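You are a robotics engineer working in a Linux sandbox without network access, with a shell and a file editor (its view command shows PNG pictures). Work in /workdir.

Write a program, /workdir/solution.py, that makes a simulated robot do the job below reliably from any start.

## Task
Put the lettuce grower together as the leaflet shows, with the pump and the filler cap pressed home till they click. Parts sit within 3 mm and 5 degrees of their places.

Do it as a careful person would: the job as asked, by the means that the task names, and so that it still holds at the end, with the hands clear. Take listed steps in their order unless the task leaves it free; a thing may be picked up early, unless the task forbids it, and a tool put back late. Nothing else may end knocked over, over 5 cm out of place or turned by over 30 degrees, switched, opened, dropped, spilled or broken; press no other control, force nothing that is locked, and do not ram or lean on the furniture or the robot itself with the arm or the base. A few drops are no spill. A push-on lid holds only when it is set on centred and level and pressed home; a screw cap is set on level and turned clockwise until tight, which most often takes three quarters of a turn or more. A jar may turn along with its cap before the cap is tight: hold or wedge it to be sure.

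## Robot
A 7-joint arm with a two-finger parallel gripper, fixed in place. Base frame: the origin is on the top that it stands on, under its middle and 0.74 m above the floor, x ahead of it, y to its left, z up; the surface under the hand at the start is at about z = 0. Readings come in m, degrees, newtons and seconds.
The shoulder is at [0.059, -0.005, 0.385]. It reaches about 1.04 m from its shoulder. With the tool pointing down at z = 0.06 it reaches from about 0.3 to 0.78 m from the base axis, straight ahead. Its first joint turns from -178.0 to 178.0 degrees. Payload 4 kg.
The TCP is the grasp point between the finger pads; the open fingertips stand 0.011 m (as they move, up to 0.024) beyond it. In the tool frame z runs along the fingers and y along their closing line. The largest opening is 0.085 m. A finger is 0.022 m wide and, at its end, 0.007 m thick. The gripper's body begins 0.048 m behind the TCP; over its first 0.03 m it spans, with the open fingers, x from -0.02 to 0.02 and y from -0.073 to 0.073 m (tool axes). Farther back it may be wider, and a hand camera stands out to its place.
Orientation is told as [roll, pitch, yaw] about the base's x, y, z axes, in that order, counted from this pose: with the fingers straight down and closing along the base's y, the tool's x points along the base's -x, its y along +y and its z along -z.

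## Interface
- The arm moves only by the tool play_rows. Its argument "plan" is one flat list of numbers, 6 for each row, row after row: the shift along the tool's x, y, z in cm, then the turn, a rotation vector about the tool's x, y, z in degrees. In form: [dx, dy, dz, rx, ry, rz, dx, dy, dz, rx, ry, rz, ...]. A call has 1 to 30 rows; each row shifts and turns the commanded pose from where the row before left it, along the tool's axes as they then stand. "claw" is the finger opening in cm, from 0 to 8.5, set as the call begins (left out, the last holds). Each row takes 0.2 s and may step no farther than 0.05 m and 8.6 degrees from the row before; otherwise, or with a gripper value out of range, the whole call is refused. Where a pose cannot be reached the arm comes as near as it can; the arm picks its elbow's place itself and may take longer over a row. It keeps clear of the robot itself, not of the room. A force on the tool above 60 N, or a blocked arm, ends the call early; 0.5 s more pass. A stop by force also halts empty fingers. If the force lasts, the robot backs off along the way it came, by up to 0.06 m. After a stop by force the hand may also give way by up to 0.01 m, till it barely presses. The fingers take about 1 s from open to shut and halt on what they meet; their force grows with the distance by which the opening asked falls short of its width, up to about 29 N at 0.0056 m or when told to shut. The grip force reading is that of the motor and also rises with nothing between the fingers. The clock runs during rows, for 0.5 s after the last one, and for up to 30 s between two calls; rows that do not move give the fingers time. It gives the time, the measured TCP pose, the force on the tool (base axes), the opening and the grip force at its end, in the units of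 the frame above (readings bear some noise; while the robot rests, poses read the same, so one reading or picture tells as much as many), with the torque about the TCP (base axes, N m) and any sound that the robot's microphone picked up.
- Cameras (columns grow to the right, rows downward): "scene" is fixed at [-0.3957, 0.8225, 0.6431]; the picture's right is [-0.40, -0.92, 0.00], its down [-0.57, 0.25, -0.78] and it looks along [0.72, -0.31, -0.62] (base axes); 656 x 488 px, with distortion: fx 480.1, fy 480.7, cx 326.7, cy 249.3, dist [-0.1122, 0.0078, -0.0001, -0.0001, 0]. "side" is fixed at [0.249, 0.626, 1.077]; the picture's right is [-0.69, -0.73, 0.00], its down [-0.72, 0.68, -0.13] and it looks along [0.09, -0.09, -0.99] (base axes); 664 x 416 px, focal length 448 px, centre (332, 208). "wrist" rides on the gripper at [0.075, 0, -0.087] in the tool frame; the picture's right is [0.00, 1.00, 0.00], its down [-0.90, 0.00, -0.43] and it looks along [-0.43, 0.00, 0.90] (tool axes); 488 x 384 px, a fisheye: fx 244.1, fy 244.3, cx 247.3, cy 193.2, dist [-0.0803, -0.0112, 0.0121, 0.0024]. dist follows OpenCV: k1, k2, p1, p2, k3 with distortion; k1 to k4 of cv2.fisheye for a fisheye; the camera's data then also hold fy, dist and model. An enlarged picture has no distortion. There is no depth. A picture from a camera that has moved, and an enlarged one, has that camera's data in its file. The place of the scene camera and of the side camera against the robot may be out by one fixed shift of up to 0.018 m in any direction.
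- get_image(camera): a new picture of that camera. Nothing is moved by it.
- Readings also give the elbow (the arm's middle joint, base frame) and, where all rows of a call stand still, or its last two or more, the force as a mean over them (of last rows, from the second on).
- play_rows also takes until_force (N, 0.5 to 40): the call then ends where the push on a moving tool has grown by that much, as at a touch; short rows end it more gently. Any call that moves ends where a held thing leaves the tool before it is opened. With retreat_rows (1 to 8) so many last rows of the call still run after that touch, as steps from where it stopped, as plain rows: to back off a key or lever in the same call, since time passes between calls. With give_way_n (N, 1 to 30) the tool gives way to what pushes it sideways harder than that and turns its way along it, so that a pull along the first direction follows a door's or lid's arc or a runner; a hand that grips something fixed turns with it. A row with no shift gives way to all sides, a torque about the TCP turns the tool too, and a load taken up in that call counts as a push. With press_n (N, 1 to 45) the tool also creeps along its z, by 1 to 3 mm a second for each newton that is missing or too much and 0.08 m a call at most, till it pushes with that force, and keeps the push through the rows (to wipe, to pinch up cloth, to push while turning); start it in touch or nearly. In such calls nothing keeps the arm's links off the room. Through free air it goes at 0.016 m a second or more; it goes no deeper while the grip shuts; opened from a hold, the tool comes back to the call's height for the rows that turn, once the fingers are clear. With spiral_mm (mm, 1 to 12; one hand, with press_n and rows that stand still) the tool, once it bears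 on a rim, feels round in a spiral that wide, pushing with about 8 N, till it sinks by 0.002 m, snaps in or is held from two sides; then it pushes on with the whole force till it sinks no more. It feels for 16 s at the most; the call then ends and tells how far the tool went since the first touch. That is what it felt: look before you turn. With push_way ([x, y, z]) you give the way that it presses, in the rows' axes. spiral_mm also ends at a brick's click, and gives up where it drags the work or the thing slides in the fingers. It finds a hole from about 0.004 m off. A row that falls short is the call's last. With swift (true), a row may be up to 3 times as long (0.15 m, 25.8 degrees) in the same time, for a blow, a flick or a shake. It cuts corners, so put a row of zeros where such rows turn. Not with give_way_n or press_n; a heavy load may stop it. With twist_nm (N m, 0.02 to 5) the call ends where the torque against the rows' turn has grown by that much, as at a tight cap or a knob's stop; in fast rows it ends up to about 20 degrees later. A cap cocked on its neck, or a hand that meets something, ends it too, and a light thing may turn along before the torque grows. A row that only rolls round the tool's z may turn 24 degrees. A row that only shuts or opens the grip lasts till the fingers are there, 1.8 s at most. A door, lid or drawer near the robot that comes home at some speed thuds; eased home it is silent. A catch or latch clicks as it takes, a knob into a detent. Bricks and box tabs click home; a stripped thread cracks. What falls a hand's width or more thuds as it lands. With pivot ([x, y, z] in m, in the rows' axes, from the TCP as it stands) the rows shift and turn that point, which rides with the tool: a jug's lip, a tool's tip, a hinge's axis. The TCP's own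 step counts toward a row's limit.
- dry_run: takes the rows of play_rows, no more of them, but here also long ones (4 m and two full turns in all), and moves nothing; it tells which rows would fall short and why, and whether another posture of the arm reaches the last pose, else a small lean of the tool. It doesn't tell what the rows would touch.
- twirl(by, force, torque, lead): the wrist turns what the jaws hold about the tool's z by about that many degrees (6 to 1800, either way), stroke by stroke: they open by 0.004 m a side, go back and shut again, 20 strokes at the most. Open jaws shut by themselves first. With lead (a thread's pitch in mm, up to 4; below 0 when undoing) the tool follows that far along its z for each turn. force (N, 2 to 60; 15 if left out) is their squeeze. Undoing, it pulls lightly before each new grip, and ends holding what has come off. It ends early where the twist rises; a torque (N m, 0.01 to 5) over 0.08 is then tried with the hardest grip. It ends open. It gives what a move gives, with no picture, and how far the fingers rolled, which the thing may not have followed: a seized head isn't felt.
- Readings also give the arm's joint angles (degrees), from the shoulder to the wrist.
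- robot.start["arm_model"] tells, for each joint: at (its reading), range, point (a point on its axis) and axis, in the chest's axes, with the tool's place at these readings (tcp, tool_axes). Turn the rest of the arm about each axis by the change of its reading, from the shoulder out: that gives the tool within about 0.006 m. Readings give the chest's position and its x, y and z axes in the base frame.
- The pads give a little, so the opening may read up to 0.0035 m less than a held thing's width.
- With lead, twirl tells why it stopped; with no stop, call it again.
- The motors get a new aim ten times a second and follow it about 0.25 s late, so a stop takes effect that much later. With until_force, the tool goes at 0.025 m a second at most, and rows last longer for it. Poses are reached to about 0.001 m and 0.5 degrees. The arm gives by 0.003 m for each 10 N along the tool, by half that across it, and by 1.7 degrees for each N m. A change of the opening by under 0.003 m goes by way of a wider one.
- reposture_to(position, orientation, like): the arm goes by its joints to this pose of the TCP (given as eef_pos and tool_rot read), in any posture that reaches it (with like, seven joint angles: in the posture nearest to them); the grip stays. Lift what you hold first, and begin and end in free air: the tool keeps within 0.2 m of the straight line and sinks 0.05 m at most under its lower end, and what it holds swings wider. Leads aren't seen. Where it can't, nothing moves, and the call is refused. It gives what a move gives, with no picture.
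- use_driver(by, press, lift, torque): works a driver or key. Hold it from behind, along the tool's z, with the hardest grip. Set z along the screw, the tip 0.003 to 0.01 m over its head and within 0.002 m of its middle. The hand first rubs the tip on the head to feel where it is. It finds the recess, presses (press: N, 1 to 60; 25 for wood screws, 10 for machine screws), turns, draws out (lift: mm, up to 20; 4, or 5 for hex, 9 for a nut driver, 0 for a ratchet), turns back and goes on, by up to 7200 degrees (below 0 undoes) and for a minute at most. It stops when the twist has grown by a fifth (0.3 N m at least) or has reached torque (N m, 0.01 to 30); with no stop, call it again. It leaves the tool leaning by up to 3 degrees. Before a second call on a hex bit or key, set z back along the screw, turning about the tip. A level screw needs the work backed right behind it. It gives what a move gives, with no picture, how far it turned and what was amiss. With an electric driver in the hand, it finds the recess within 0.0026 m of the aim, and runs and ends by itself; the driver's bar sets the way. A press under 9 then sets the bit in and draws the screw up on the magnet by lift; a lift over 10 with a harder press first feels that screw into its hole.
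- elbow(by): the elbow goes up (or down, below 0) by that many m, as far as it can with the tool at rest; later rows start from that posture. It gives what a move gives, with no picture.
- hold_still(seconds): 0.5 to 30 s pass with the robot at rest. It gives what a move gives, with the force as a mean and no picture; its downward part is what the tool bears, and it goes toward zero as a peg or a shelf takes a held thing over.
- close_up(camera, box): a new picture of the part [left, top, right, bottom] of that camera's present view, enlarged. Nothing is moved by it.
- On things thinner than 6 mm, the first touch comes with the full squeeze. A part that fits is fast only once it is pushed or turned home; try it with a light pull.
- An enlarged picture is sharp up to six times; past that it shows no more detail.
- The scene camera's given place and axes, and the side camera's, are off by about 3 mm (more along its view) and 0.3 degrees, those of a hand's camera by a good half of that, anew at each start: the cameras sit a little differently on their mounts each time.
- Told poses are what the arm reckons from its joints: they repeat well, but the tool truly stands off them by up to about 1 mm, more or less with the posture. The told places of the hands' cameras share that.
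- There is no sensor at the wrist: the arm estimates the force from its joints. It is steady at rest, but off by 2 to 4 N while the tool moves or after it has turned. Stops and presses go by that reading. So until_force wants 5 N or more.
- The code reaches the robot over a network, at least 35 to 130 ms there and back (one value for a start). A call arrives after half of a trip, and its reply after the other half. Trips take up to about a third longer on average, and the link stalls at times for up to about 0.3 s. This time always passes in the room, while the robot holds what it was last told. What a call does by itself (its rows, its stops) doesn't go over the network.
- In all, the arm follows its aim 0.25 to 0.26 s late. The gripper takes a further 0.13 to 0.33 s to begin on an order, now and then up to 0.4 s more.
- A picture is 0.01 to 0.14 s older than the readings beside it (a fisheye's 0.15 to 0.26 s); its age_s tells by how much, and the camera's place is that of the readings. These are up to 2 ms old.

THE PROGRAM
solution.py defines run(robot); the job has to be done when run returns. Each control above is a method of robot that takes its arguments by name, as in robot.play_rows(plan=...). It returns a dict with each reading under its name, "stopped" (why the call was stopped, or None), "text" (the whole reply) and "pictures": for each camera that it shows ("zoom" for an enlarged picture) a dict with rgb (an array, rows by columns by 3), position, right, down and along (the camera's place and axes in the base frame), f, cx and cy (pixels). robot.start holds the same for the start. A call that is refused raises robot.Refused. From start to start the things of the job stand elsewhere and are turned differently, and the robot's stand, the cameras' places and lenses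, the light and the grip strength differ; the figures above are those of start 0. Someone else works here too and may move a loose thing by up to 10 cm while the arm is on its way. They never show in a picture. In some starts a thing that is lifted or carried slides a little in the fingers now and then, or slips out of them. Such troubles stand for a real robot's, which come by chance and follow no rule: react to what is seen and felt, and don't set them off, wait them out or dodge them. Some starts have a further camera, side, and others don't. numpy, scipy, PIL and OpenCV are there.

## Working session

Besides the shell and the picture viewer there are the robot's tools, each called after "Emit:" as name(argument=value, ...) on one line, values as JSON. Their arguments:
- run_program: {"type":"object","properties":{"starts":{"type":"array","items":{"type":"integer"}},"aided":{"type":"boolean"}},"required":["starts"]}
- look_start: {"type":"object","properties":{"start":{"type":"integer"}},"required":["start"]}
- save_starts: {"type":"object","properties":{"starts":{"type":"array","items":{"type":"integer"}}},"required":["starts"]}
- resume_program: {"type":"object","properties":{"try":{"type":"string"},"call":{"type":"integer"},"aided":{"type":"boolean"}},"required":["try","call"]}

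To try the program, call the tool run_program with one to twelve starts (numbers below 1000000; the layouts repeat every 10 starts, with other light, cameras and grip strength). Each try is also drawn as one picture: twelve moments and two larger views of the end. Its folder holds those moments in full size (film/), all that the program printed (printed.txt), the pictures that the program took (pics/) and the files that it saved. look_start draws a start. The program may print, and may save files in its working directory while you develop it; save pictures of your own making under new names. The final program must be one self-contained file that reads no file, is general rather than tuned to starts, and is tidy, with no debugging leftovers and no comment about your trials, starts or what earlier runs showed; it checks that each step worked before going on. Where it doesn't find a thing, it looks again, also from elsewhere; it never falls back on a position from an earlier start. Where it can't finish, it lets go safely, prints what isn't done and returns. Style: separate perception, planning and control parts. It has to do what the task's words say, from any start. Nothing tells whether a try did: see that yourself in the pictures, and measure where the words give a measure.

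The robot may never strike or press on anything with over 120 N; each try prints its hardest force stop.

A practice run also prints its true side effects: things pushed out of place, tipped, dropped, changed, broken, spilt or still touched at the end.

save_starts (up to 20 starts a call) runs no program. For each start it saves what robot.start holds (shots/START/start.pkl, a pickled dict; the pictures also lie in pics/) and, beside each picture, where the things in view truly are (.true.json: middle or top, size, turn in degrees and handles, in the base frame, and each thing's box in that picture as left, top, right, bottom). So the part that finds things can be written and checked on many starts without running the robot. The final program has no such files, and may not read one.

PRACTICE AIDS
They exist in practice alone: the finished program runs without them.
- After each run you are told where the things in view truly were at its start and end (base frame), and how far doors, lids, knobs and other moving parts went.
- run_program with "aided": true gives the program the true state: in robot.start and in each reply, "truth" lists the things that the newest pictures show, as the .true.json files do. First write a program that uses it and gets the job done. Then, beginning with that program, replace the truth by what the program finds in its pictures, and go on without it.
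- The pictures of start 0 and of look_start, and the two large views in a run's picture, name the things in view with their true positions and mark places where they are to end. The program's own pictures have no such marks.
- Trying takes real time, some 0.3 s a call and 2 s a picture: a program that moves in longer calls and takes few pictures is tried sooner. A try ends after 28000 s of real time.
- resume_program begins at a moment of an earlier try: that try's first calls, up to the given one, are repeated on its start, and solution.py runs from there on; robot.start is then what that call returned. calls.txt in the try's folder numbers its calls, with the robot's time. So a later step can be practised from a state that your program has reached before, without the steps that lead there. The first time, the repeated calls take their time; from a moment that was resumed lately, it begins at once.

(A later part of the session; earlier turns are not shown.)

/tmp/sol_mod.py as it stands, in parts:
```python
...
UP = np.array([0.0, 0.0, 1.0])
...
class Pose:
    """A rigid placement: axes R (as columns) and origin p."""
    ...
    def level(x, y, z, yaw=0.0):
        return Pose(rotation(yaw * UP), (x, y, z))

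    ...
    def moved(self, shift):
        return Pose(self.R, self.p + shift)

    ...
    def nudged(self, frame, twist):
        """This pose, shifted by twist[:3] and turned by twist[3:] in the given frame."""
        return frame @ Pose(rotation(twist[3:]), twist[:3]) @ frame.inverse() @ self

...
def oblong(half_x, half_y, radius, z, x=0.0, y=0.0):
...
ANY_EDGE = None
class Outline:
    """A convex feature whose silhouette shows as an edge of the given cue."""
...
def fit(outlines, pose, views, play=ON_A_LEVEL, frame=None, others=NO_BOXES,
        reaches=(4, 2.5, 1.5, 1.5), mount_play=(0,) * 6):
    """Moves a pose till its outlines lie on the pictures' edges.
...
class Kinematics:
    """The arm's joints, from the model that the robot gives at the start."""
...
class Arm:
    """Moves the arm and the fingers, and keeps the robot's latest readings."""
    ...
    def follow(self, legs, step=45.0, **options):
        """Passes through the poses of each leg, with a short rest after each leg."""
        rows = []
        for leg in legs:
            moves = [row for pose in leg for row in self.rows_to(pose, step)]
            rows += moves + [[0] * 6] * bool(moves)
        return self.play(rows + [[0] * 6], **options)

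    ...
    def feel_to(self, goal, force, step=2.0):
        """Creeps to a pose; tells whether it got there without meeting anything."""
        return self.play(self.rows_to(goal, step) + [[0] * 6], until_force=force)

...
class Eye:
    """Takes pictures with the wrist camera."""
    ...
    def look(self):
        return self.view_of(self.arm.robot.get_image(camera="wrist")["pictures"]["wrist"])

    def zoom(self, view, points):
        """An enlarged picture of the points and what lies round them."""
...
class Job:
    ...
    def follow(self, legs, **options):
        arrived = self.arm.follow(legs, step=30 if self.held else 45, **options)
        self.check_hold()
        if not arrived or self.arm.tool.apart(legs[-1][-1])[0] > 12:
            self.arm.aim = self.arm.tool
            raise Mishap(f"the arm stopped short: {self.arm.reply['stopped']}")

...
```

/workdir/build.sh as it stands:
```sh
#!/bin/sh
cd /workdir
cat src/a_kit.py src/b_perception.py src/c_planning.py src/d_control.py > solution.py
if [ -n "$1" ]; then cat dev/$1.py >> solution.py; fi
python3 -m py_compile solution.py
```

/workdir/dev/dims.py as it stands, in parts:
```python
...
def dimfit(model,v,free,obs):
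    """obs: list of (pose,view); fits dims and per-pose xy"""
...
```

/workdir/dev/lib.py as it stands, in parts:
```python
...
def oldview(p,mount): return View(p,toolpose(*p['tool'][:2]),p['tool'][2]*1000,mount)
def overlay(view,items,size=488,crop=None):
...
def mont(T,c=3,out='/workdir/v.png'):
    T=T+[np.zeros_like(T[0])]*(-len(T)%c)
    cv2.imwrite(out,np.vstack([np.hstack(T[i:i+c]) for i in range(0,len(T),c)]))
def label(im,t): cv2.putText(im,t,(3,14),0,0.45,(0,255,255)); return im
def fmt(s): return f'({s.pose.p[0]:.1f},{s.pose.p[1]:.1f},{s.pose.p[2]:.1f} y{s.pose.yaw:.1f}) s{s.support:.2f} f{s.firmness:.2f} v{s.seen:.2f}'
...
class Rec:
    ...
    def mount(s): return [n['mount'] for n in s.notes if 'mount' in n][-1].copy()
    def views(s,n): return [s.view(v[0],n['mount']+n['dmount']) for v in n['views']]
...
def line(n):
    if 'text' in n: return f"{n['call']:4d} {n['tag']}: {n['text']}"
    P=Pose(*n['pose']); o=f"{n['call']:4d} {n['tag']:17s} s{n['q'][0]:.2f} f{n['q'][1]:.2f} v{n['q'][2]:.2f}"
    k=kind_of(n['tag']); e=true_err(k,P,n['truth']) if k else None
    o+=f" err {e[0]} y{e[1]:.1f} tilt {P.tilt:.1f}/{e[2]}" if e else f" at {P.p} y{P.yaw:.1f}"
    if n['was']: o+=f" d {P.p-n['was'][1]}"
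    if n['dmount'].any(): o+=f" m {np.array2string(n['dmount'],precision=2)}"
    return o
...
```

View /workdir/runs/016_start20/film.png

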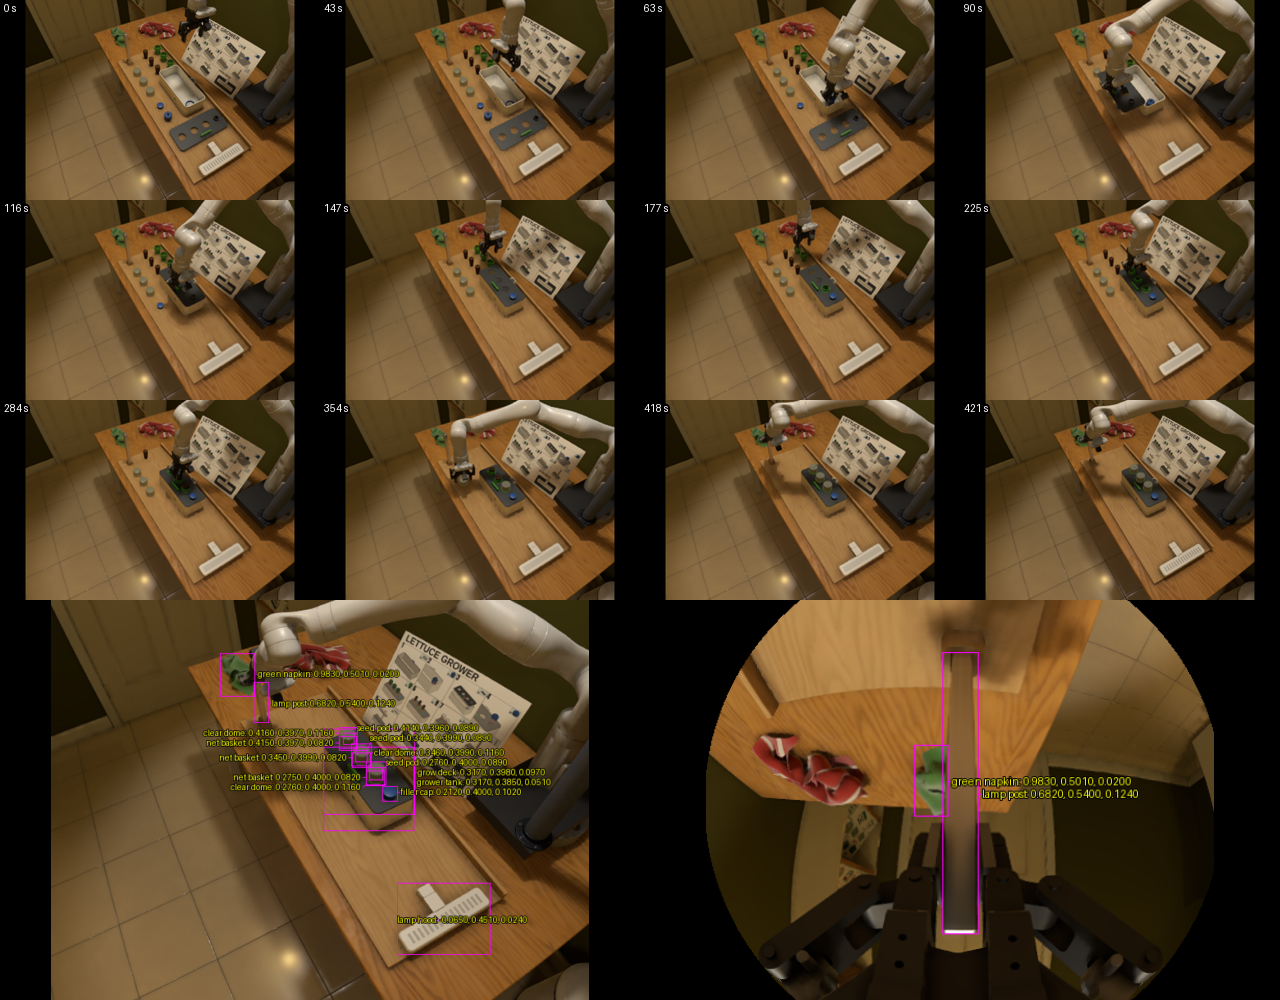

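```bash
cd /workdir/dev; python3 - <<'E'
from lib import *
r=Rec('016_start20')
for i in (269,270,273): print(r.calls[i][2]['text'][:900],'\n')
r=Rec('016_start22')
for i in (322,323,326): print(r.calls[i][2]['text'][:500],'\n')
E
cat e6.py; ls ../runs/016_start20/film
```

```text
time_s: 416.4
eef_pos: [0.6727, 0.5532, 0.199]
tool_rot: [0.0, -45.3, 2.7]
contact_force: [1.4, -2.0, 1.7]
mean force: [2.6, -0.9, 1.99]
wrist_torque: [0.15, 0.3, 0.22]
width: 0.0161
finger_force: 38.8
joint angles: [49.1, 67.6, -14.0, 48.4, 65.6, 50.4, 93.2]
elbow: [0.3181, 0.2901, 0.5469]
joints allow a turn about the tool's z of: [320.0, -80.0]
chest position: [-0.0001, -0.0001, 0.3849]
chest axes: [[1.0, 0.0, 0.0], [0.0, 1.0, 0.0], [0.0, 0.0, 1.0]] 

time_s: 418.2
eef_pos: [0.6664, 0.5421, 0.2021]
tool_rot: [-3.3, -39.9, 4.3]
contact_force: [3.1, 0.6, -2.4]
wrist_torque: [0.77, 0.13, -0.21]
width: 0.0164
finger_force: 38.7
joint angles: [48.0, 68.0, -16.5, 43.4, 58.6, 56.4, 103.2]
elbow: [0.325, 0.2851, 0.544]
joints allow a turn about the tool's z of: [310.0, -70.0]
chest position: [-0.0001, -0.0001, 0.3849]
chest axes: [[1.0, 0.0, -0.0001], [0.0, 1.0, 0.0], [0.0001, 0.0, 1.0]]
stops so far: 1
stopped in row 7: the arm was blocked; the commanded pose is now the measured one 

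time_s: 420.7
eef_pos: [0.6659, 0.5426, 0.2025]
tool_rot: [-3.6, -42.4, 3.8]
contact_force: [0.7, -1.5, -3.3]
mean force: [1.06, -5.21, -7.09]
wrist_torque: [0.09, 0.01, -0.37]
width: 0.0164
finger_force: 38.7
joint angles: [49.5, 67.7, -13.8, 45.3, 60.2, 55.2, 99.2]
elbow: [0.3161, 0.2921, 0.5459]
joints allow a turn about the tool's z of: [310.0, -80.0]
chest position: [-0.0001, -0.0001, 0.3849]
chest axes: [[1.0, 0.0, -0.0001], [0.0, 1.0, 0.0], [0.0001, 0.0, 1.0]]
stops so far: 2
stopped in row 6: the arm was blocked; the commanded pose is now the measured one 

time_s: 527.1
eef_pos: [0.6756, 0.5525, 0.2003]
tool_rot: [0.1, -39.2, 3.8]
contact_force: [1.2, -1.3, 1.8]
mean force: [0.73, -0.07, 1.81]
wrist_torque: [0.09, 0.25, -0.16]
width: 0.0161
finger_force: 35.6
joint angles: [47.5, 68.2, -14.4, 42.3, 54.2, 52.5, 106.2]
elbow: [0.3268, 0.2839, 0.5429]
joints allow a turn about the tool's z of: [310.0, -70.0]
chest position: [0.0001, -0.0001, 0.3847]
chest axes: [[1.0, 0.0, 0.0], [0.0, 1.0, 0.0], [0.0, 0.0, 1.0]] 

time_s: 529.0
eef_pos: [0.6693, 0.5431, 0.2031]
tool_rot: [-2.9, -33.5, 4.8]
contact_force: [2.7, 0.8, -0.8]
wrist_torque: [0.73, 0.3, -0.41]
width: 0.0163
finger_force: 36.1
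joint angles: [47.0, 70.2, -16.9, 33.9, 48.2, 61.4, 115.8]
elbow: [0.334, 0.285, 0.529]
joints allow a turn about the tool's z of: [310.0, -60.0]
chest position: [0.0001, -0.0001, 0.3847]
chest axes: [[1.0, 0.0, 0.0], [0.0, 1.0, 0.0], [0.0, 0.0, 1.0]]
stops so far: 1
stopped in row 7: the arm was blocked; the commanded pose 

time_s: 531.6
eef_pos: [0.668, 0.542, 0.2039]
tool_rot: [-2.8, -36.1, 4.1]
contact_force: [2.2, -1.3, 0.0]
mean force: [1.41, -2.87, -7.22]
wrist_torque: [0.31, 0.24, -0.4]
width: 0.0163
finger_force: 35.6
joint angles: [47.9, 68.6, -14.3, 38.6, 49.8, 58.2, 110.9]
elbow: [0.3258, 0.2869, 0.54]
joints allow a turn about the tool's z of: [310.0, -60.0]
chest position: [0.0001, -0.0001, 0.3847]
chest axes: [[1.0, 0.0, 0.0], [0.0, 1.0, 0.0], [0.0, 0.0, 1.0]]
stops so far: 2
stopped in row 6: the arm 

def run(robot):
    a=Arm(robot);pass
    def truth(name,near=None):
        L=[t for t in robot.get_image(camera='side')['truth']+robot.get_image(camera='wrist')['truth'] if name in t['name']]
        if near is not None: L.sort(key=lambda t:np.linalg.norm(np.array(t['centre'][:2])-near[:2]))
        return L[0]
    T={}
    tank=np.array([0.322,0.409,0])
    def P(X,z): return np.array([X[0],X[1],z])
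    def tk(x,y,z): return np.array([tank[0]-x,tank[1]-y,z])
    def fine(p,R,**kw):
        a.go(p,R,pad=2,**kw); a.sync(); a.go(p,R,pad=1)
    def show(t):
        l=a.last
        print(t,l['eef_pos'],'F',l['contact_force'],'w',l['width'],(l['stopped'] or '')[:20],{k:v for k,v in l.items() if 'sound' in k or 'heard' in k})
    def say(name,near=None):
        t=truth(name,near); print('  TRUE',t['name'],t['centre'],t['foot_top_z'],t['yaw'],t['tilt'])
    def pick(name,c,off,z,R,w,lift,cz):
        p=P(c+off,z)
        a.go(P(a.p,max(a.p[2],lift))); a.go(P(p,lift),R,claw=min(8.5,w*100+2.4))
        for i in range(2):
            fine(p+[0,0,0.05],R); c2=np.array(truth(name,c)['centre'])
            if np.linalg.norm(c2-c)<0.002: break
            print('moved',name,c2-c); c=c2; p=P(c+off,z)
        a.pic(name+'_pre'); a.zoom(name+'_prez',p+[0,0,-cz],0.04)
        a.go(p,R,step=0.015,pad=1); a.claw(0,1); show(name+' grip'); a.pic(name+'_grip'); a.zoom(name+'_gripz',p+[0,0,-cz],0.04)
    def place(name,p,R,w,lift,cz,above=0.03,extra=0.004,f=6):
        a.go(P(a.p,lift)); a.go(P(p,lift),R); fine(p+[0,0,above],R)
        a.pic(name+'_held'); a.zoom(name+'_heldz',a.p+[0,0,-cz],0.045); say(name,p)
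        a.go(p-[0,0,extra],R,step=0.002,until_force=f); show(name+' touch')
        a.claw(w+0.008,2); a.go(a.p+[0,0,0.06],step=0.02,pad=1); a.sync(); a.pic(name+'_done'); a.zoom(name+'_donez',p+[0,0,-cz],0.045)
        say(name,p)
    def press(name,p,R):
        a.claw(0,1); fine(p+[0,0,0.024+0.006],R)
        a.go(p+[0,0,0.020],R,step=0.002,until_force=6); show('top')
        for f in (10,15,20,25,30,35,40,45):
            a.last=robot.play_rows(plan=[0.]*6*5,press_n=f); a.sync(); show(f'{name} press {f}')
            if 'click' in a.last['text']: print(a.last['text']); break
        a.go(a.p+[0,0,0.06],pad=2); a.sync(); say(name)
    A=np.array; R=a.R
    a.go(a.p+[0,0,0.02]); a.claw(0,1); say('hood'); say('post')
    a.log['s0']=robot.get_image(camera='scene')['pictures']['scene']
    robot.start['pictures']['scene']=a.log['s0']
    a.zoom('scene0',[0.322,0.35,0.24],0.05,'scene')
    p=A([0.322,0.335,0.258])
    fine(p+[0,0,0.035],R); a.go(p+[0,0,0.018],R,step=0.002,until_force=6); show('top')
    for f in (10,20,30,40):
        a.last=robot.play_rows(plan=[0.]*6*5,press_n=f); a.sync(); show(f'press {f}'); say('hood'); say('post')
    a.go(a.p+[0,0,0.06],pad=2); a.sync(); say('hood'); say('post')
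    a.zoom('scene1',[0.322,0.35,0.24],0.05,'scene')
    a.save()
00_0s.png
01_43s.png
02_63s.png
03_90s.png
04_116s.png
05_147s.png
06_177s.png
07_225s.png
08_284s.png
09_354s.png
10_418s.png
11_421s.png
```

```bash
cd /workdir/dev; python3 - <<'E'
from lib import *
T=[]
for run in('016_start20','016_start22'):
    r=Rec(run)
    for n in r.notes:
        if n['tag'].endswith('post') and not n['tag'].startswith('survey'):
            print(line(n))
            for v in r.views(n):
                T.append(overlay(v,[],460))
mont(T,3)
E
```

```text
 263 refind post       s0.78 f0.78 v0.93 err [-0.4  0.9 -0. ] y2.6 tilt 0.0/0
 269 between post      s0.73 f0.80 v1.00 err [-0.4  0.9 -0. ] y2.6 tilt 0.0/0
 316 refind post       s0.73 f0.65 v1.00 err [ 0.3  0.2 -0. ] y4.4 tilt 0.0/0
 322 between post      s0.76 f0.84 v1.00 err [ 0.3  0.5 -0. ] y4.4 tilt 0.0/0
```

View /workdir/v.png

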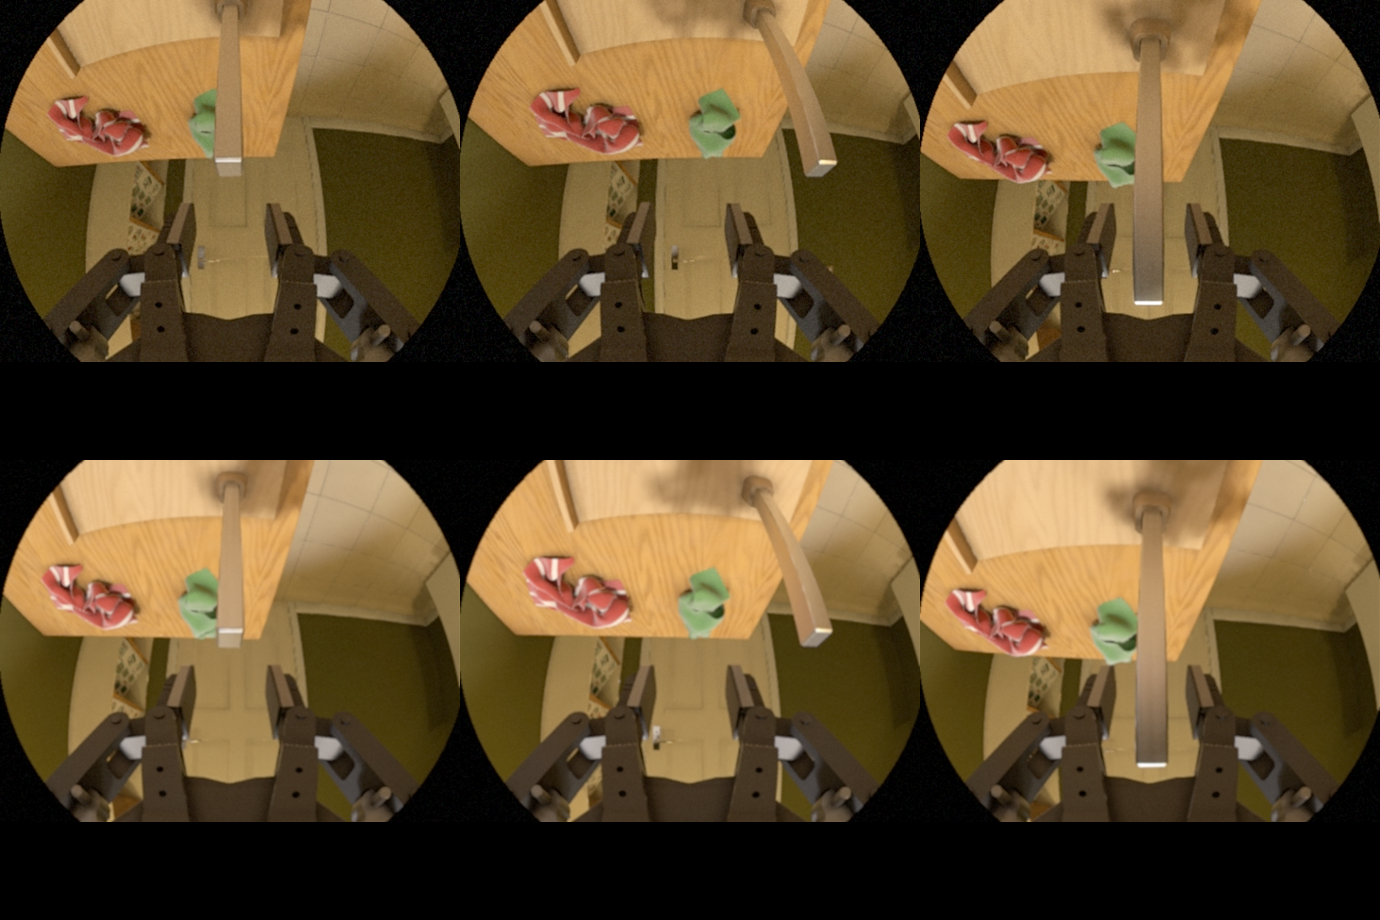

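```bash
cd /workdir/dev; cat > x1.py <<'E'

Kinematics.__init__=lambda s,start:None
def note(*a,**k): pass
def run(robot):
    a=Arm(robot)
    def show(t):
        r=a.reply; print(t,r['eef_pos'],r['tool_rot'],r['contact_force'],r.get('mean force'),r['wrist_torque'],r['width'],(r['stopped'] or '')[:40])
    show('s')
    for i in range(12):
        a.follow([[a.aim.moved(4*UP)]],step=2); show(i)
    print([t for t in robot.get_image(camera='wrist')['truth'] if 'post' in t['name'] or 'board' in t['name']])
    robot.close_up(camera='wrist',box=[200,0,300,100])
    a.follow([[a.aim.moved(60*UP)]],step=10); show('up')
    a.follow([[a.aim.moved((-60,-60,0))]],step=10); show('up')
    robot.get_image(camera='wrist')
E
cd ..; ./build.sh x1; sed -n 268,273p runs/016_start20/calls.txt
```

```text
268 414.4 s play_rows
269 414.4 s get_image
270 416.4 s play_rows
271 418.2 s play_rows
272 418.3 s get_image
273 418.4 s get_image
```

Emit:
resume_program(try="016_start20", call=270, aided=true)

```text
start 20: the program ran to its end; ended at 439 s after 17 calls; force stops 0; side effects: lg post is still touched; picture: runs/017_start20/film.png
truly, at the start (base frame, m): grow deck middle [0.088, 0.448, 0.027], turned -90.0 degrees; net basket middle [0.522, 0.353, 0.04], turned -180.0 degrees; seed pod middle [0.517, 0.443, 0.043], turned -180.0 degrees; clear dome middle [0.402, 0.553, 0.031], turned -180.0 degrees; net basket middle [0.602, 0.353, 0.04], turned -180.0 degrees; seed pod middle [0.597, 0.443, 0.043], turned -180.0 degrees; clear dome middle [0.487, 0.553, 0.031], turned -180.0 degrees; net basket middle [0.682, 0.353, 0.04], turned -180.0 degrees; seed pod middle [0.677, 0.443, 0.043], turned -180.0 degrees; clear dome middle [0.572, 0.553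, 0.031], turned -180.0 degrees; lamp post middle [0.687, 0.553, 0.122], turned -180.0 degrees; lamp hood middle [-0.061, 0.453, 0.024], turned -90.0 degrees; water pump middle [0.217, 0.548, 0.036], turned -180.0 degrees; filler cap middle [0.297, 0.548, 0.02], turned -180.0 degrees; grower tank middle [0.322, 0.395, 0.051], turned -180.0 degrees; grower leaflet middle [0.372, 0.114, 0.133], turned -169.0 degrees
truly, at the end (base frame, m): grow deck middle [0.29, 0.372, 0.097], turned 177.0 degrees; net basket middle [0.249, 0.375, 0.082], turned 177.0 degrees; seed pod middle [0.25, 0.375, 0.089], turned 177.0 degrees; clear dome middle [0.249, 0.375, 0.116], turned 177.0 degrees; net basket middle [0.319, 0.371, 0.082], turned 177.0 degrees; seed pod middle [0.318, 0.372, 0.089], turned 177.0 degrees; clear dome middle [0.319, 0.371, 0.116], turned 177.0 degrees; net basket middle [0.389, 0.367, 0.082], turned 176.0 degrees; seed pod middle [0.388, 0.366, 0.089], turned 177.0 degrees; clear dome middle [0.389, 0.368, 0.116], turned 163.0 degrees; lamp post middle [0.64, 0.492, 0.135], turned 178.0 degrees; lamp hood middle [-0.09, 0.437, 0.024], turned -93.0 degrees; water pump middle [0.192, 0.377, 0.044], turned 177.0 degrees; filler cap middle [0.185, 0.378, 0.102], turned 178.0 degrees; grower tank middle [0.29, 0.359, 0.051], turned 177.0 degrees; grower board middle [0.283, 0.417, 0.019], turned 177.0 degrees
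s [0.6727, 0.553, 0.1991] [0.0, -45.3, 2.7] [1.4, -2.0, 1.7] [2.6, -0.9, 1.99] [0.15, 0.3, 0.22] 0.0161 
0 [0.6726, 0.5525, 0.1995] [0.0, -45.1, 2.7] [1.1, 0.6, -4.9] [1.32, -0.1, -4.45] [0.01, 0.29, 0.0] 0.0161 
1 [0.6726, 0.5528, 0.2016] [-0.1, -45.2, 2.8] [3.5, 0.4, -8.5] [2.78, 0.34, -8.68] [0.12, 0.09, -0.02] 0.0161 
2 [0.6729, 0.5523, 0.2025] [-0.1, -45.0, 2.8] [1.2, -0.4, -9.2] [2.13, -0.35, -9.24] [0.3, -0.23, 0.07] 0.0161 
3 [0.6725, 0.5522, 0.2034] [-0.1, -44.9, 2.8] [2.2, 2.7, -9.8] [2.5, 1.32, -10.25] [0.2, -0.29, -0.1] 0.0161 
4 [0.6723, 0.5517, 0.2045] [-0.1, -44.9, 2.8] [4.2, 4.4, -9.5] [4.28, 4.59, -9.81] [0.23, -0.11, -0.18] 0.0161 
5 [0.6722, 0.5515, 0.2051] [-0.3, -44.8, 2.8] [3.7, 4.3, -9.4] [3.69, 4.2, -9.95] [0.23, -0.26, -0.17] 0.0161 
6 [0.672, 0.5514, 0.2062] [-0.3, -44.8, 2.9] [4.5, 3.8, -8.8] [4.36, 4.28, -8.49] [0.34, -0.14, -0.12] 0.0161 
7 [0.6718, 0.551, 0.2068] [-0.4, -44.8, 2.9] [4.9, 3.9, -9.5] [5.2, 4.28, -9.53] [0.47, -0.26, -0.11] 0.0161 
8 [0.6712, 0.5511, 0.2078] [-0.6, -44.7, 3.0] [3.8, 4.2, -9.4] [3.95, 4.16, -9.85] [0.4, -0.42, -0.19] 0.0161 
9 [0.672, 0.5515, 0.2087] [-0.3, -44.5, 2.6] [2.2, 2.5, -4.3] [4.85, 5.82, -8.96] [0.0, 0.2, -0.21] 0.0161 stopped in row 4: the arm was blocked; t
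10 [0.6718, 0.5514, 0.2094] [-0.2, -44.5, 2.6] [3.4, 2.1, -7.4] [3.47, 3.27, -7.84] [0.27, 0.32, -0.1] 0.0161 
11 [0.6716, 0.5513, 0.2104] [-0.2, -44.6, 2.5] [2.4, 3.1, -7.9] [2.44, 2.76, -8.22] [0.31, -0.06, -0.06] 0.0161 
[{'name': 'lamp post', 'centre': [0.686, 0.552, 0.133], 'size': [0.024, 0.016, 0.22], 'yaw': -178.0, 'tilt': 1, 'foot_top_z': [0.023, 0.243]}]
up [0.6671, 0.5485, 0.2129] [-1.1, -42.6, 3.0] [2.5, 3.3, -2.3] [8.5, 7.35, -9.95] [0.3, 0.39, -0.18] 0.0164 stopped in row 8: the arm was blocked; t
up [0.6116, 0.4879, 0.2115] [0.0, -43.5, 1.4] [10.4, 7.4, -7.5] [10.52, 7.09, -7.82] [0.71, -0.07, -0.74] 0.0175
```

```bash
cd /workdir; ls runs/017_start20/pics; cat runs/010_start0/printed.txt | head -40; cat runs/009_start0/printed.txt | head -20; grep -n "post" runs/010_start0/solution.py; python3 - <<'E'
import cv2,glob,numpy as np,pickle
f=sorted(glob.glob('/workdir/runs/017_start20/pics/*.png'))
T=[cv2.resize(cv2.imread(x),(488,488)) for x in f[:2]]
L=pickle.load(open('/workdir/runs/010_start0/log.pkl','rb')); print(list(L))
T+=[cv2.resize(np.ascontiguousarray(L[k]['rgb'][...,::-1]),(488,488)) for k in list(L)[:1]]
cv2.imwrite('/workdir/v.png',np.hstack(T))
E
```

```text
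321_wrist.json
321_wrist.png
322_zoom.json
322_zoom.png
325_wrist.json
325_wrist.png
post grip [0.6811, 0.5531, 0.1791] F [0.8, -0.3, -1.1] w 0.0161  {}
[51.6, 71.0, -7.3, 42.8, 57.7, 50.8, 95.2]
lift [0.6808, 0.553, 0.1834] F [1.4, -0.3, -3.8] w 0.0161  {}
  TRUE lamp post [0.687, 0.553, 0.126] [0.016, 0.237] 180.0 0
lift [0.6809, 0.5533, 0.1888] F [1.3, 0.1, -3.6] w 0.0161  {}
  TRUE lamp post [0.687, 0.553, 0.132] [0.022, 0.242] 180.0 0
lift [0.6809, 0.5529, 0.1956] F [0.0, -0.5, -3.5] w 0.0161  {}
  TRUE lamp post [0.687, 0.553, 0.138] [0.028, 0.248] 180.0 0
lift [0.6808, 0.5531, 0.2014] F [0.5, -0.6, -3.9] w 0.0161  {}
  TRUE lamp post [0.687, 0.553, 0.144] [0.034, 0.254] 180.0 0
lift [0.6811, 0.5528, 0.2068] F [0.1, -0.4, -4.3] w 0.0161  {}
  TRUE lamp post [0.687, 0.553, 0.15] [0.04, 0.26] 180.0 0
up [0.6807, 0.5532, 0.2273] F [1.1, 0.2, -3.5] w 0.0161  {}
  TRUE lamp post [0.687, 0.553, 0.17] [0.06, 0.28] 180.0 0
up [0.5801, 0.5533, 0.3272] F [0.1, 0.4, -3.0] w 0.0161  {}
[57.7, 52.6, -9.0, 55.6, 55.3, 60.5, 94.2]
[77.8, 28.0, -7.4, 125.1, 72.0, 51.6, 35.9]
  TRUE lamp post [0.322, 0.335, 0.201] [0.091, 0.311] 180.0 0
post touch [0.3167, 0.334, 0.2197] F [-0.6, -1.2, 0.5] w 0.0161  {}
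  TRUE lamp post [0.322, 0.334, 0.163] [0.053, 0.273] -180.0 0
post touch [0.3168, 0.3341, 0.1993] F [0.7, -0.7, 0.6] w 0.0161 stopped in row 14: t {}
  TRUE lamp post [0.322, 0.334, 0.142] [0.032, 0.252] -180.0 0
  TRUE lamp post [0.322, 0.334, 0.142] [0.032, 0.252] 180.0 0
hood grip [-0.0549, 0.4532, 0.0376] F [0.0, 0.8, 0.7] w 0.0339  {}
  TRUE lamp hood [-0.061, 0.483, 0.347] [0.334, 0.359] -90.0 0
hood [-0.0541, 0.4833, 0.3602] F [0.9, -0.5, 0.2] w 0.0339  {}
  TRUE lamp hood [0.322, 0.378, 0.278] [0.266, 0.29] -180.0 0
hood touch [0.3222, 0.3709, 0.2574] F [-1.1, 0.8, -1.1] w 0.0339 stopped in row 20: t {}
  TRUE lamp hood [0.322, 0.378, 0.244] [0.231, 0.256] -180.0 0
  TRUE lamp post [0.322, 0.334, 0.142] [0.032, 0.252] 180.0 0
  TRUE lamp hood [0.322, 0.38, 0.242] [0.226, 0.259] 180.0 4
  TRUE lamp post [0.322, 0.335, 0.142] [0.032, 0.252] 180.0 1
post grip [0.6813, 0.5525, 0.2122] F [-0.1, 0.1, -2.6] w 0.0161  {}
[51.5, 68.3, -7.5, 42.9, 56.2, 52.3, 97.8]
up [0.6812, 0.553, 0.2621] F [-0.4, 0.3, -2.6] w 0.0161  {}
  TRUE lamp post [0.684, 0.553, 0.15] [0.04, 0.261] 180.0 5
up [0.5808, 0.5531, 0.3617] F [0.4, 1.2, -2.3] w 0.0161  {}
[57.6, 50.9, -9.4, 52.8, 53.6, 63.3, 98.1]
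[74.6, 23.2, -11.5, 123.0, 67.1, 55.2, 43.6]
  TRUE lamp post [0.319, 0.335, 0.191] [0.08, 0.301] 180.0 6
Traceback (most recent call last):
  File "solution.py", line 139, in run
    a.zoom('post_scene',S,0.04,'scene');a.zoom('post_side',S,0.04,'side')
    ~~~~~~^^^^^^^^^^^^^^^^^^^^^^^^^^^^^
  File "solution.py", line 49, in zoom
    p=s.w if cam=='wrist' else s.r.start['pictures'][cam]
                               ~~~~~~~~~~~~~~~~~~~~~^^^^^
KeyError: 'scene'
82:def post(a,K,p,R,j3=-25):
86:    a.last=a.r.reposture_to(position=[float(v) for v in p],orientation=[float(v) for v in torpy(R)],like=[float(v) for v in np.degrees(q)])
88:    a.show('post'); print(a.last['joint angles'])
131:    a.go(g-R[:,2]*0.12,R); fine(g-R[:,2]*0.06,R); a.pic('post_pre'); a.zoom('post_prez',X,0.04)
132:    a.go(g,R,step=0.02,pad=2); a.claw(0,1); show('post grip'); print(a.last['joint angles']); a.pic('post_grip'); a.zoom('post_gripz',X,0.04)
133:    for i in range(1,6): a.go(g+[0,0,0.006*i],R,step=0.003,pad=2); show('lift'); say('post')
134:    a.go(g+[0,0,0.05],R,step=0.01,pad=2); show('up'); a.pic('post_up'); a.zoom('post_upz',X+[0,0,0.05-0.16],0.04); say('post')
138:    a.go(S+off+[0,0,0.08],R); fine(S+off+[0,0,0.01],R); print(a.last['joint angles']); say('post')
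139:    a.pic('post_held'); a.zoom('post_heldz',S,0.03);a.zoom('post_heldt',a.p,0.04)
140:    a.go(S+off-[0,0,0.03],R,step=0.002,until_force=8); show('post touch'); say('post')
141:    if not a.last['stopped']: a.go(S+off-[0,0,0.075],R,step=0.002,until_force=8); show('post touch'); say('post')
142:    a.claw(0.04,2); a.go(a.p-R[:,2]*0.07,R,pad=2); say('post'); a.pic('post_done')
143:    top=A(truth('post')['centre'])+[0,0,0.11]
154:    a.go(p-[0,0,0.005],R,step=0.002,until_force=8); show('hood touch'); say('hood'); say('post')
155:    a.claw(0.05,2); a.go(a.p+[0,0,0.06],step=0.02,pad=2); say('hood');say('post'); a.pic('hood_done')
['post_pre', 'post_prez', 'post_grip', 'post_gripz', 'post_up', 'post_upz', 'post_held', 'post_heldz', 'post_heldt', 'post_done', 'top90', 'top90z', 'top-90', 'top-90z', 'hood_pre', 'hood_prez', 'hood_grip', 'hood_gripz', 'hood_up', 'hood_held', 'hood_heldz', 'hood_done']
```

View /workdir/v.png

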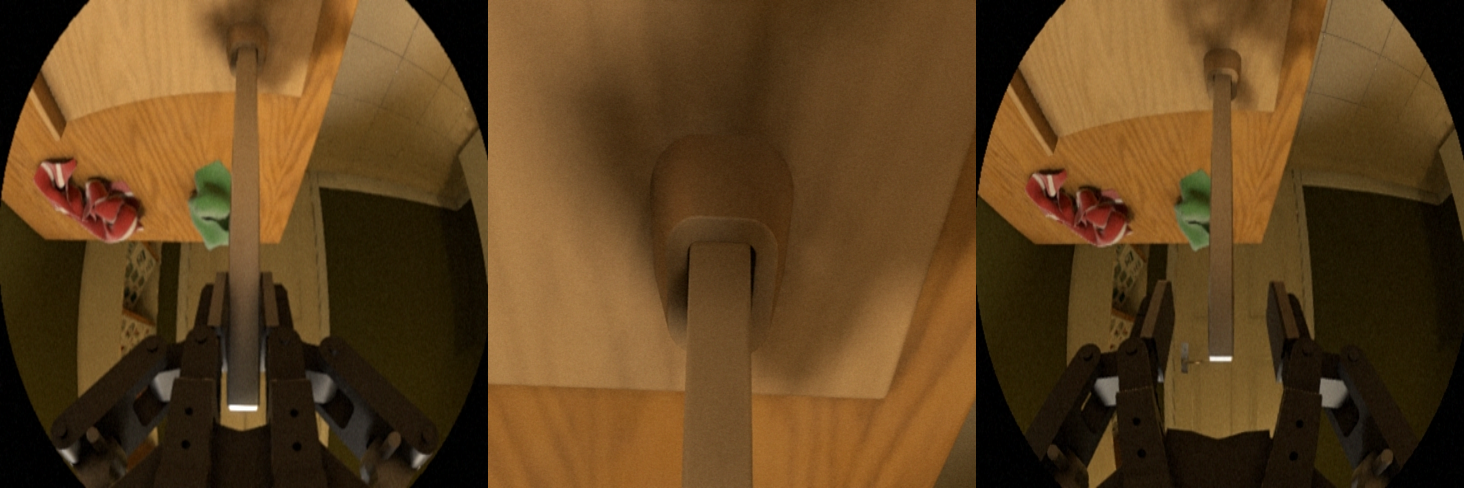

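```bash
cd /workdir/dev; cat > x1.py <<'E'

Kinematics.__init__=lambda s,start:None
def note(*a,**k): pass
def run(robot):
    a=Arm(robot)
    def show(t):
        r=a.reply; print(t,r['eef_pos'],r['tool_rot'],r.get('mean force'),r['wrist_torque'],r['width'],(r['stopped'] or '')[:40])
    show('s'); home=a.aim; F=Pose(p=(687,553,100))
    for yaw in (2,0,-1,-2,-2.7,-4,-5,-6):
        g=home.nudged(F,np.array([0,0,0,0,0,yaw]))
        a.follow([[g]],step=2); show(f'yaw {yaw}')
        a.feel_to(g.moved(10*UP),5,2); show('   up')
        a.follow([[g]],step=3)
    g=home.nudged(F,np.array([0,0,0,0,0,-2.7]))
    a.follow([[g]],step=2)
    a.follow([[g.moved(60*UP)]],step=10); show('up')
    print([t for t in robot.get_image(camera='wrist')['truth'] if 'post' in t['name'] or 'board' in t['name']])
    a.follow([[a.aim.moved((-60,-60,0))]],step=10); show('up')
    v=Eye(a).look(); Eye(a).zoom(v,np.array([[667,533,12],[707,573,45.]]))
E
cd ..; ./build.sh x1
```

```text
(no output)
```

Emit:
resume_program(try="016_start20", call=270, aided=true)

```text
start 20: the program ran to its end; ended at 455 s after 30 calls; force stops 0; side effects: lg post is still touched; picture: runs/018_start20/film.png
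truly, at the start (base frame, m): grow deck middle [0.088, 0.448, 0.027], turned -90.0 degrees; net basket middle [0.522, 0.353, 0.04], turned -180.0 degrees; seed pod middle [0.517, 0.443, 0.043], turned -180.0 degrees; clear dome middle [0.402, 0.553, 0.031], turned -180.0 degrees; net basket middle [0.602, 0.353, 0.04], turned -180.0 degrees; seed pod middle [0.597, 0.443, 0.043], turned -180.0 degrees; clear dome middle [0.487, 0.553, 0.031], turned -180.0 degrees; net basket middle [0.682, 0.353, 0.04], turned -180.0 degrees; seed pod middle [0.677, 0.443, 0.043], turned -180.0 degrees; clear dome middle [0.572, 0.553, 0.031], turned -180.0 degrees; lamp post middle [0.687, 0.553, 0.122], turned -180.0 degrees; lamp hood middle [-0.061, 0.453, 0.024], turned -90.0 degrees; water pump middle [0.217, 0.548, 0.036], turned -180.0 degrees; filler cap middle [0.297, 0.548, 0.02], turned -180.0 degrees; grower tank middle [0.322, 0.395, 0.051], turned -180.0 degrees; grower leaflet middle [0.372, 0.114, 0.133], turned -169.0 degrees
truly, at the end (base frame, m): grow deck middle [0.322, 0.409, 0.097], turned -180.0 degrees; net basket middle [0.28, 0.409, 0.082], turned 180.0 degrees; seed pod middle [0.281, 0.409, 0.089], turned -180.0 degrees; clear dome middle [0.281, 0.409, 0.116], turned -180.0 degrees; net basket middle [0.351, 0.409, 0.082], turned -180.0 degrees; seed pod middle [0.349, 0.41, 0.089], turned 180.0 degrees; clear dome middle [0.351, 0.409, 0.116], turned -180.0 degrees; net basket middle [0.421, 0.409, 0.082], turned 180.0 degrees; seed pod middle [0.42, 0.408, 0.089], turned -180.0 degrees; clear dome middle [0.421, 0.409, 0.116], turned 166.0 degrees; lamp post middle [0.626, 0.494, 0.181], turned 179.0 degrees; lamp hood middle [-0.061, 0.453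, 0.024], turned -90.0 degrees; filler cap middle [0.217, 0.409, 0.102], turned -179.0 degrees; grower tank middle [0.322, 0.395, 0.051], turned 180.0 degrees; grower board middle [0.312, 0.453, 0.019], turned -180.0 degrees; green napkin middle [0.983, 0.501, 0.02], its own corners [[0.968, 0.479, 0.001], [0.863, 0.517, 0.001], [0.943, 0.454, 0.011], [1.127, 0.518, 0.001]], 18% lying open
s [0.6727, 0.553, 0.1991] [0.0, -45.3, 2.7] [2.6, -0.9, 1.99] [0.15, 0.3, 0.22] 0.0161 
yaw 2 [0.6724, 0.5519, 0.1988] [0.3, -45.4, 4.2] [1.02, -0.4, 1.58] [0.08, 0.05, -0.24] 0.0161 
   up [0.6729, 0.5517, 0.199] [0.4, -45.2, 4.1] None [0.24, -0.35, -0.35] 0.0161 stopped in row 4: the force on the tool 
yaw 0 [0.6721, 0.5536, 0.1992] [-0.3, -45.4, 3.1] [0.15, -3.13, -3.02] [0.17, -0.49, -0.01] 0.0161 
   up [0.6722, 0.5533, 0.1995] [-0.2, -45.3, 2.9] None [-0.34, 0.29, -0.45] 0.0161 stopped in row 4: the force on the tool 
yaw -1 [0.6725, 0.5535, 0.1995] [-0.2, -45.2, 2.2] [-1.51, 0.8, 1.5] [-0.35, 0.2, -0.3] 0.0161 
   up [0.6726, 0.554, 0.2015] [-0.3, -45.2, 2.1] None [0.03, 0.16, 0.03] 0.0161 stopped in row 4: the force on the tool 
yaw -2 [0.6733, 0.5533, 0.1991] [0.1, -45.2, 0.9] [-0.49, -2.49, 1.93] [0.04, 0.04, 0.21] 0.0161 
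   up [0.6728, 0.553, 0.2073] [0.1, -45.2, 0.9] None [-0.2, 0.23, -0.47] 0.0161 
yaw -2.7 [0.6733, 0.5536, 0.1989] [0.0, -45.1, 0.3] [0.04, -0.05, 4.64] [-0.26, 0.37, -0.16] 0.0161 
   up [0.673, 0.5531, 0.2062] [0.2, -45.2, 0.3] None [0.05, -0.03, -0.11] 0.0161 
yaw -4 [0.6729, 0.5537, 0.1988] [0.1, -45.3, -1.0] [0.86, -2.13, 2.34] [0.15, -0.03, 0.2] 0.0161 
   up [0.6731, 0.5535, 0.2031] [0.1, -45.2, -1.0] None [-0.17, -0.25, -0.05] 0.0161 stopped in row 5: the force on the tool 
yaw -5 [0.6729, 0.5538, 0.1989] [0.1, -45.3, -2.1] [-2.27, -0.22, 3.58] [-0.45, -0.12, -0.14] 0.0161 
   up [0.673, 0.5538, 0.1992] [0.0, -45.3, -1.9] None [-0.01, 0.04, 0.2] 0.0161 stopped in row 6: the force on the tool 
yaw -6 [0.673, 0.5543, 0.1992] [-0.2, -45.3, -2.9] [2.54, -2.54, 1.12] [-0.01, 0.47, 0.36] 0.0161 
   up [0.673, 0.5539, 0.1994] [-0.2, -45.3, -2.6] None [-0.24, -0.02, 0.07] 0.0161 stopped in row 4: the force on the tool 
up [0.6718, 0.5537, 0.259] [0.2, -45.5, -1.0] [-2.7, -0.88, -3.03] [0.32, -0.42, -0.04] 0.0161 
[{'name': 'lamp post', 'centre': [0.686, 0.554, 0.182], 'size': [0.024, 0.016, 0.22], 'yaw': 179.0, 'tilt': 0, 'foot_top_z': [0.072, 0.292]}]
up [0.6112, 0.4941, 0.2581] [0.2, -45.5, -1.0] [-1.47, -0.09, -1.14] [0.08, 0.03, -0.13] 0.0161
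```

```bash
cd /workdir/dev; python3 - <<'E'
from lib import *
L=pickle.load(open('/workdir/runs/010_start0/log.pkl','rb'))
m=Rec('015_start0').mount()
T=[]
for k in ('top90z','top-90z','post_heldz','post_heldt','hood_heldz','hood_held'):
    v=oldview(L[k],m); T.append(label(overlay(v,[],460),k))
mont(T,3)
E
```

```text
(no output)
```

View /workdir/v.png

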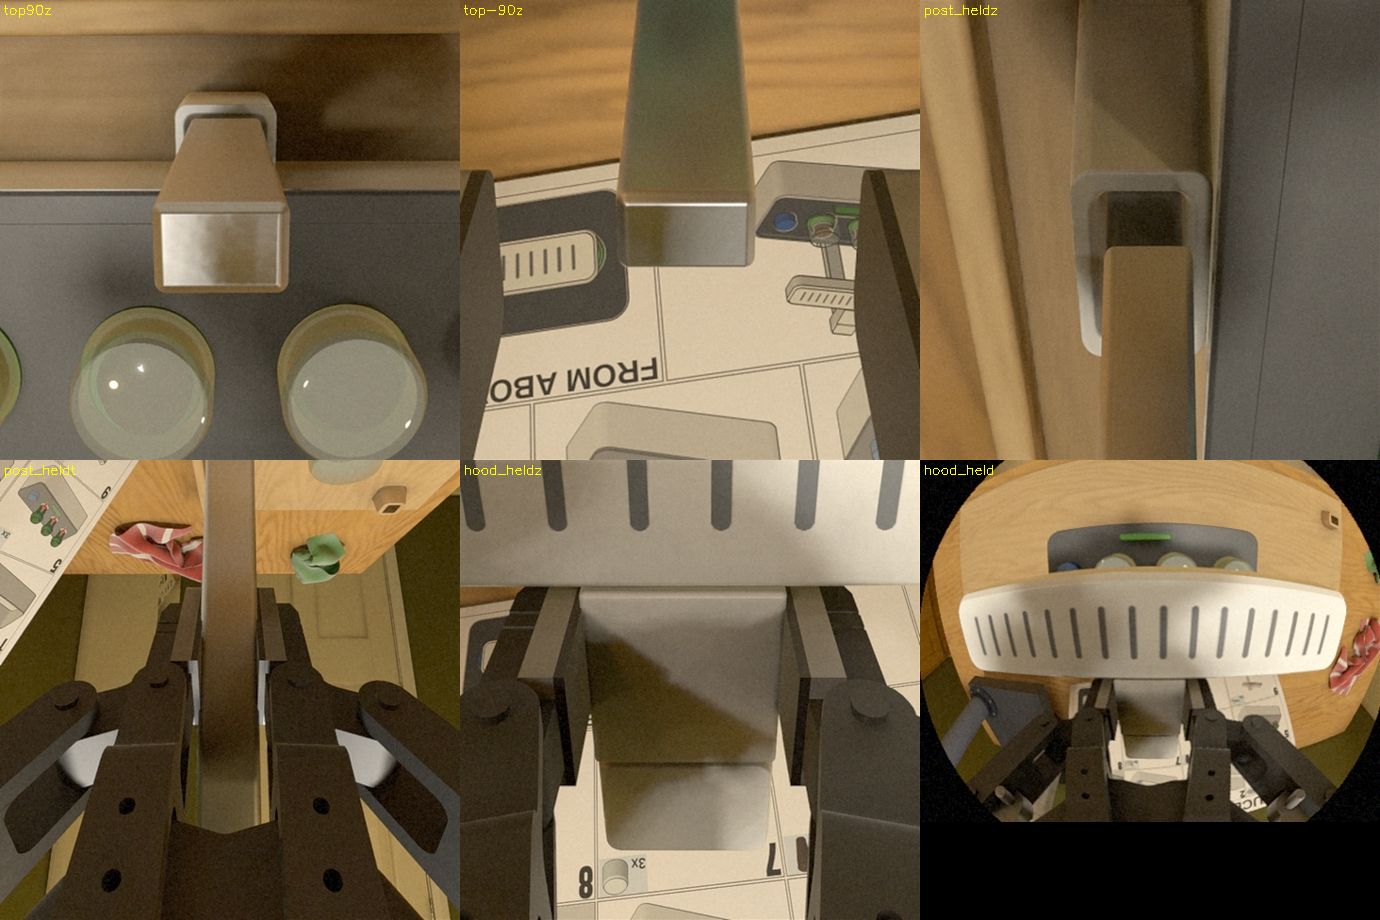

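```bash
cd /workdir/dev; cat > t2.py <<'E'
from lib import *
from dims import dimfit
L=pickle.load(open('/workdir/runs/010_start0/log.pkl','rb'))
m=Rec('015_start0').mount()
obs=[]
for run in('016_start20','016_start22'):
    r=Rec(run); V=[v for n in r.notes if n['tag'] in('refind post','between post') for v in r.views(n)]
    obs.append((Pose.level(687,553,12),V))
Z=[(Pose.level(322,334,32),[oldview(L[k],m)]) for k in('top90z','top-90z')]
M=lambda v:[Outline(ANY_EDGE,oblong(v['a'],v['b'],v['r'],30),oblong(v['a'],v['b'],v['r'],v['h']))]
dimfit(M,dict(a=12,b=8,r=2,h=220),'a b r h',obs)
dimfit(M,dict(a=12,b=8,r=2,h=220),'a b r h',Z)
dimfit(lambda v:[Outline(ANY_EDGE,oblong(v['a'],v['b'],0.3,220.5))],dict(a=10.6,b=6.6),'a b',Z)
for r_ in(1,2,2.5,3):
  for b in (8,7.8):
    o=[Outline(ANY_EDGE,oblong(12,b,r_,30),oblong(12,b,r_,220))]
    print(r_,b,[fmt(fit(o,P,V[:2])) for P,V in obs])
E
python3 t2.py
```

```text
{'a': np.float64(11.63), 'b': np.float64(7.81), 'r': np.float64(1.04), 'h': np.float64(220.15)} med 0.25 677
{'a': np.float64(11.88), 'b': np.float64(7.29), 'r': np.float64(2.02), 'h': np.float64(221.04)} med 0.09 222
{'a': np.float64(10.2), 'b': np.float64(6.35)} med 0.14 188
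1 8 ['(686.3,553.7,12.0 y1.3) s0.83 f0.75 v1.00', '(686.8,553.0,12.0 y3.8) s0.80 f0.69 v1.00']
1 7.8 ['(686.3,553.7,12.0 y2.0) s0.84 f0.76 v1.00', '(686.4,552.7,12.0 y2.0) s0.83 f0.68 v1.00']
2 8 ['(685.8,553.4,12.0 y0.1) s0.82 f0.62 v0.99', '(686.0,552.4,12.0 y0.3) s0.81 f0.59 v1.00']
2 7.8 ['(685.3,553.1,12.0 y-1.5) s0.79 f0.58 v0.99', '(685.8,552.2,12.0 y-1.0) s0.82 f0.58 v1.00']
2.5 8 ['(685.3,553.1,12.0 y-1.5) s0.80 f0.58 v0.99', '(685.8,552.2,12.0 y-1.0) s0.81 f0.56 v1.00']
2.5 7.8 ['(684.8,552.8,12.0 y-3.2) s0.78 f0.61 v0.99', '(685.6,552.1,12.0 y-2.1) s0.84 f0.73 v1.00']
3 8 ['(684.9,552.9,12.0 y-3.4) s0.78 f0.61 v0.99', '(685.6,552.1,12.0 y-1.3) s0.80 f0.66 v1.00']
3 7.8 ['(684.5,552.6,12.0 y-5.0) s0.78 f0.66 v0.99', '(685.7,552.1,12.0 y-2.8) s0.81 f0.70 v1.00']
```

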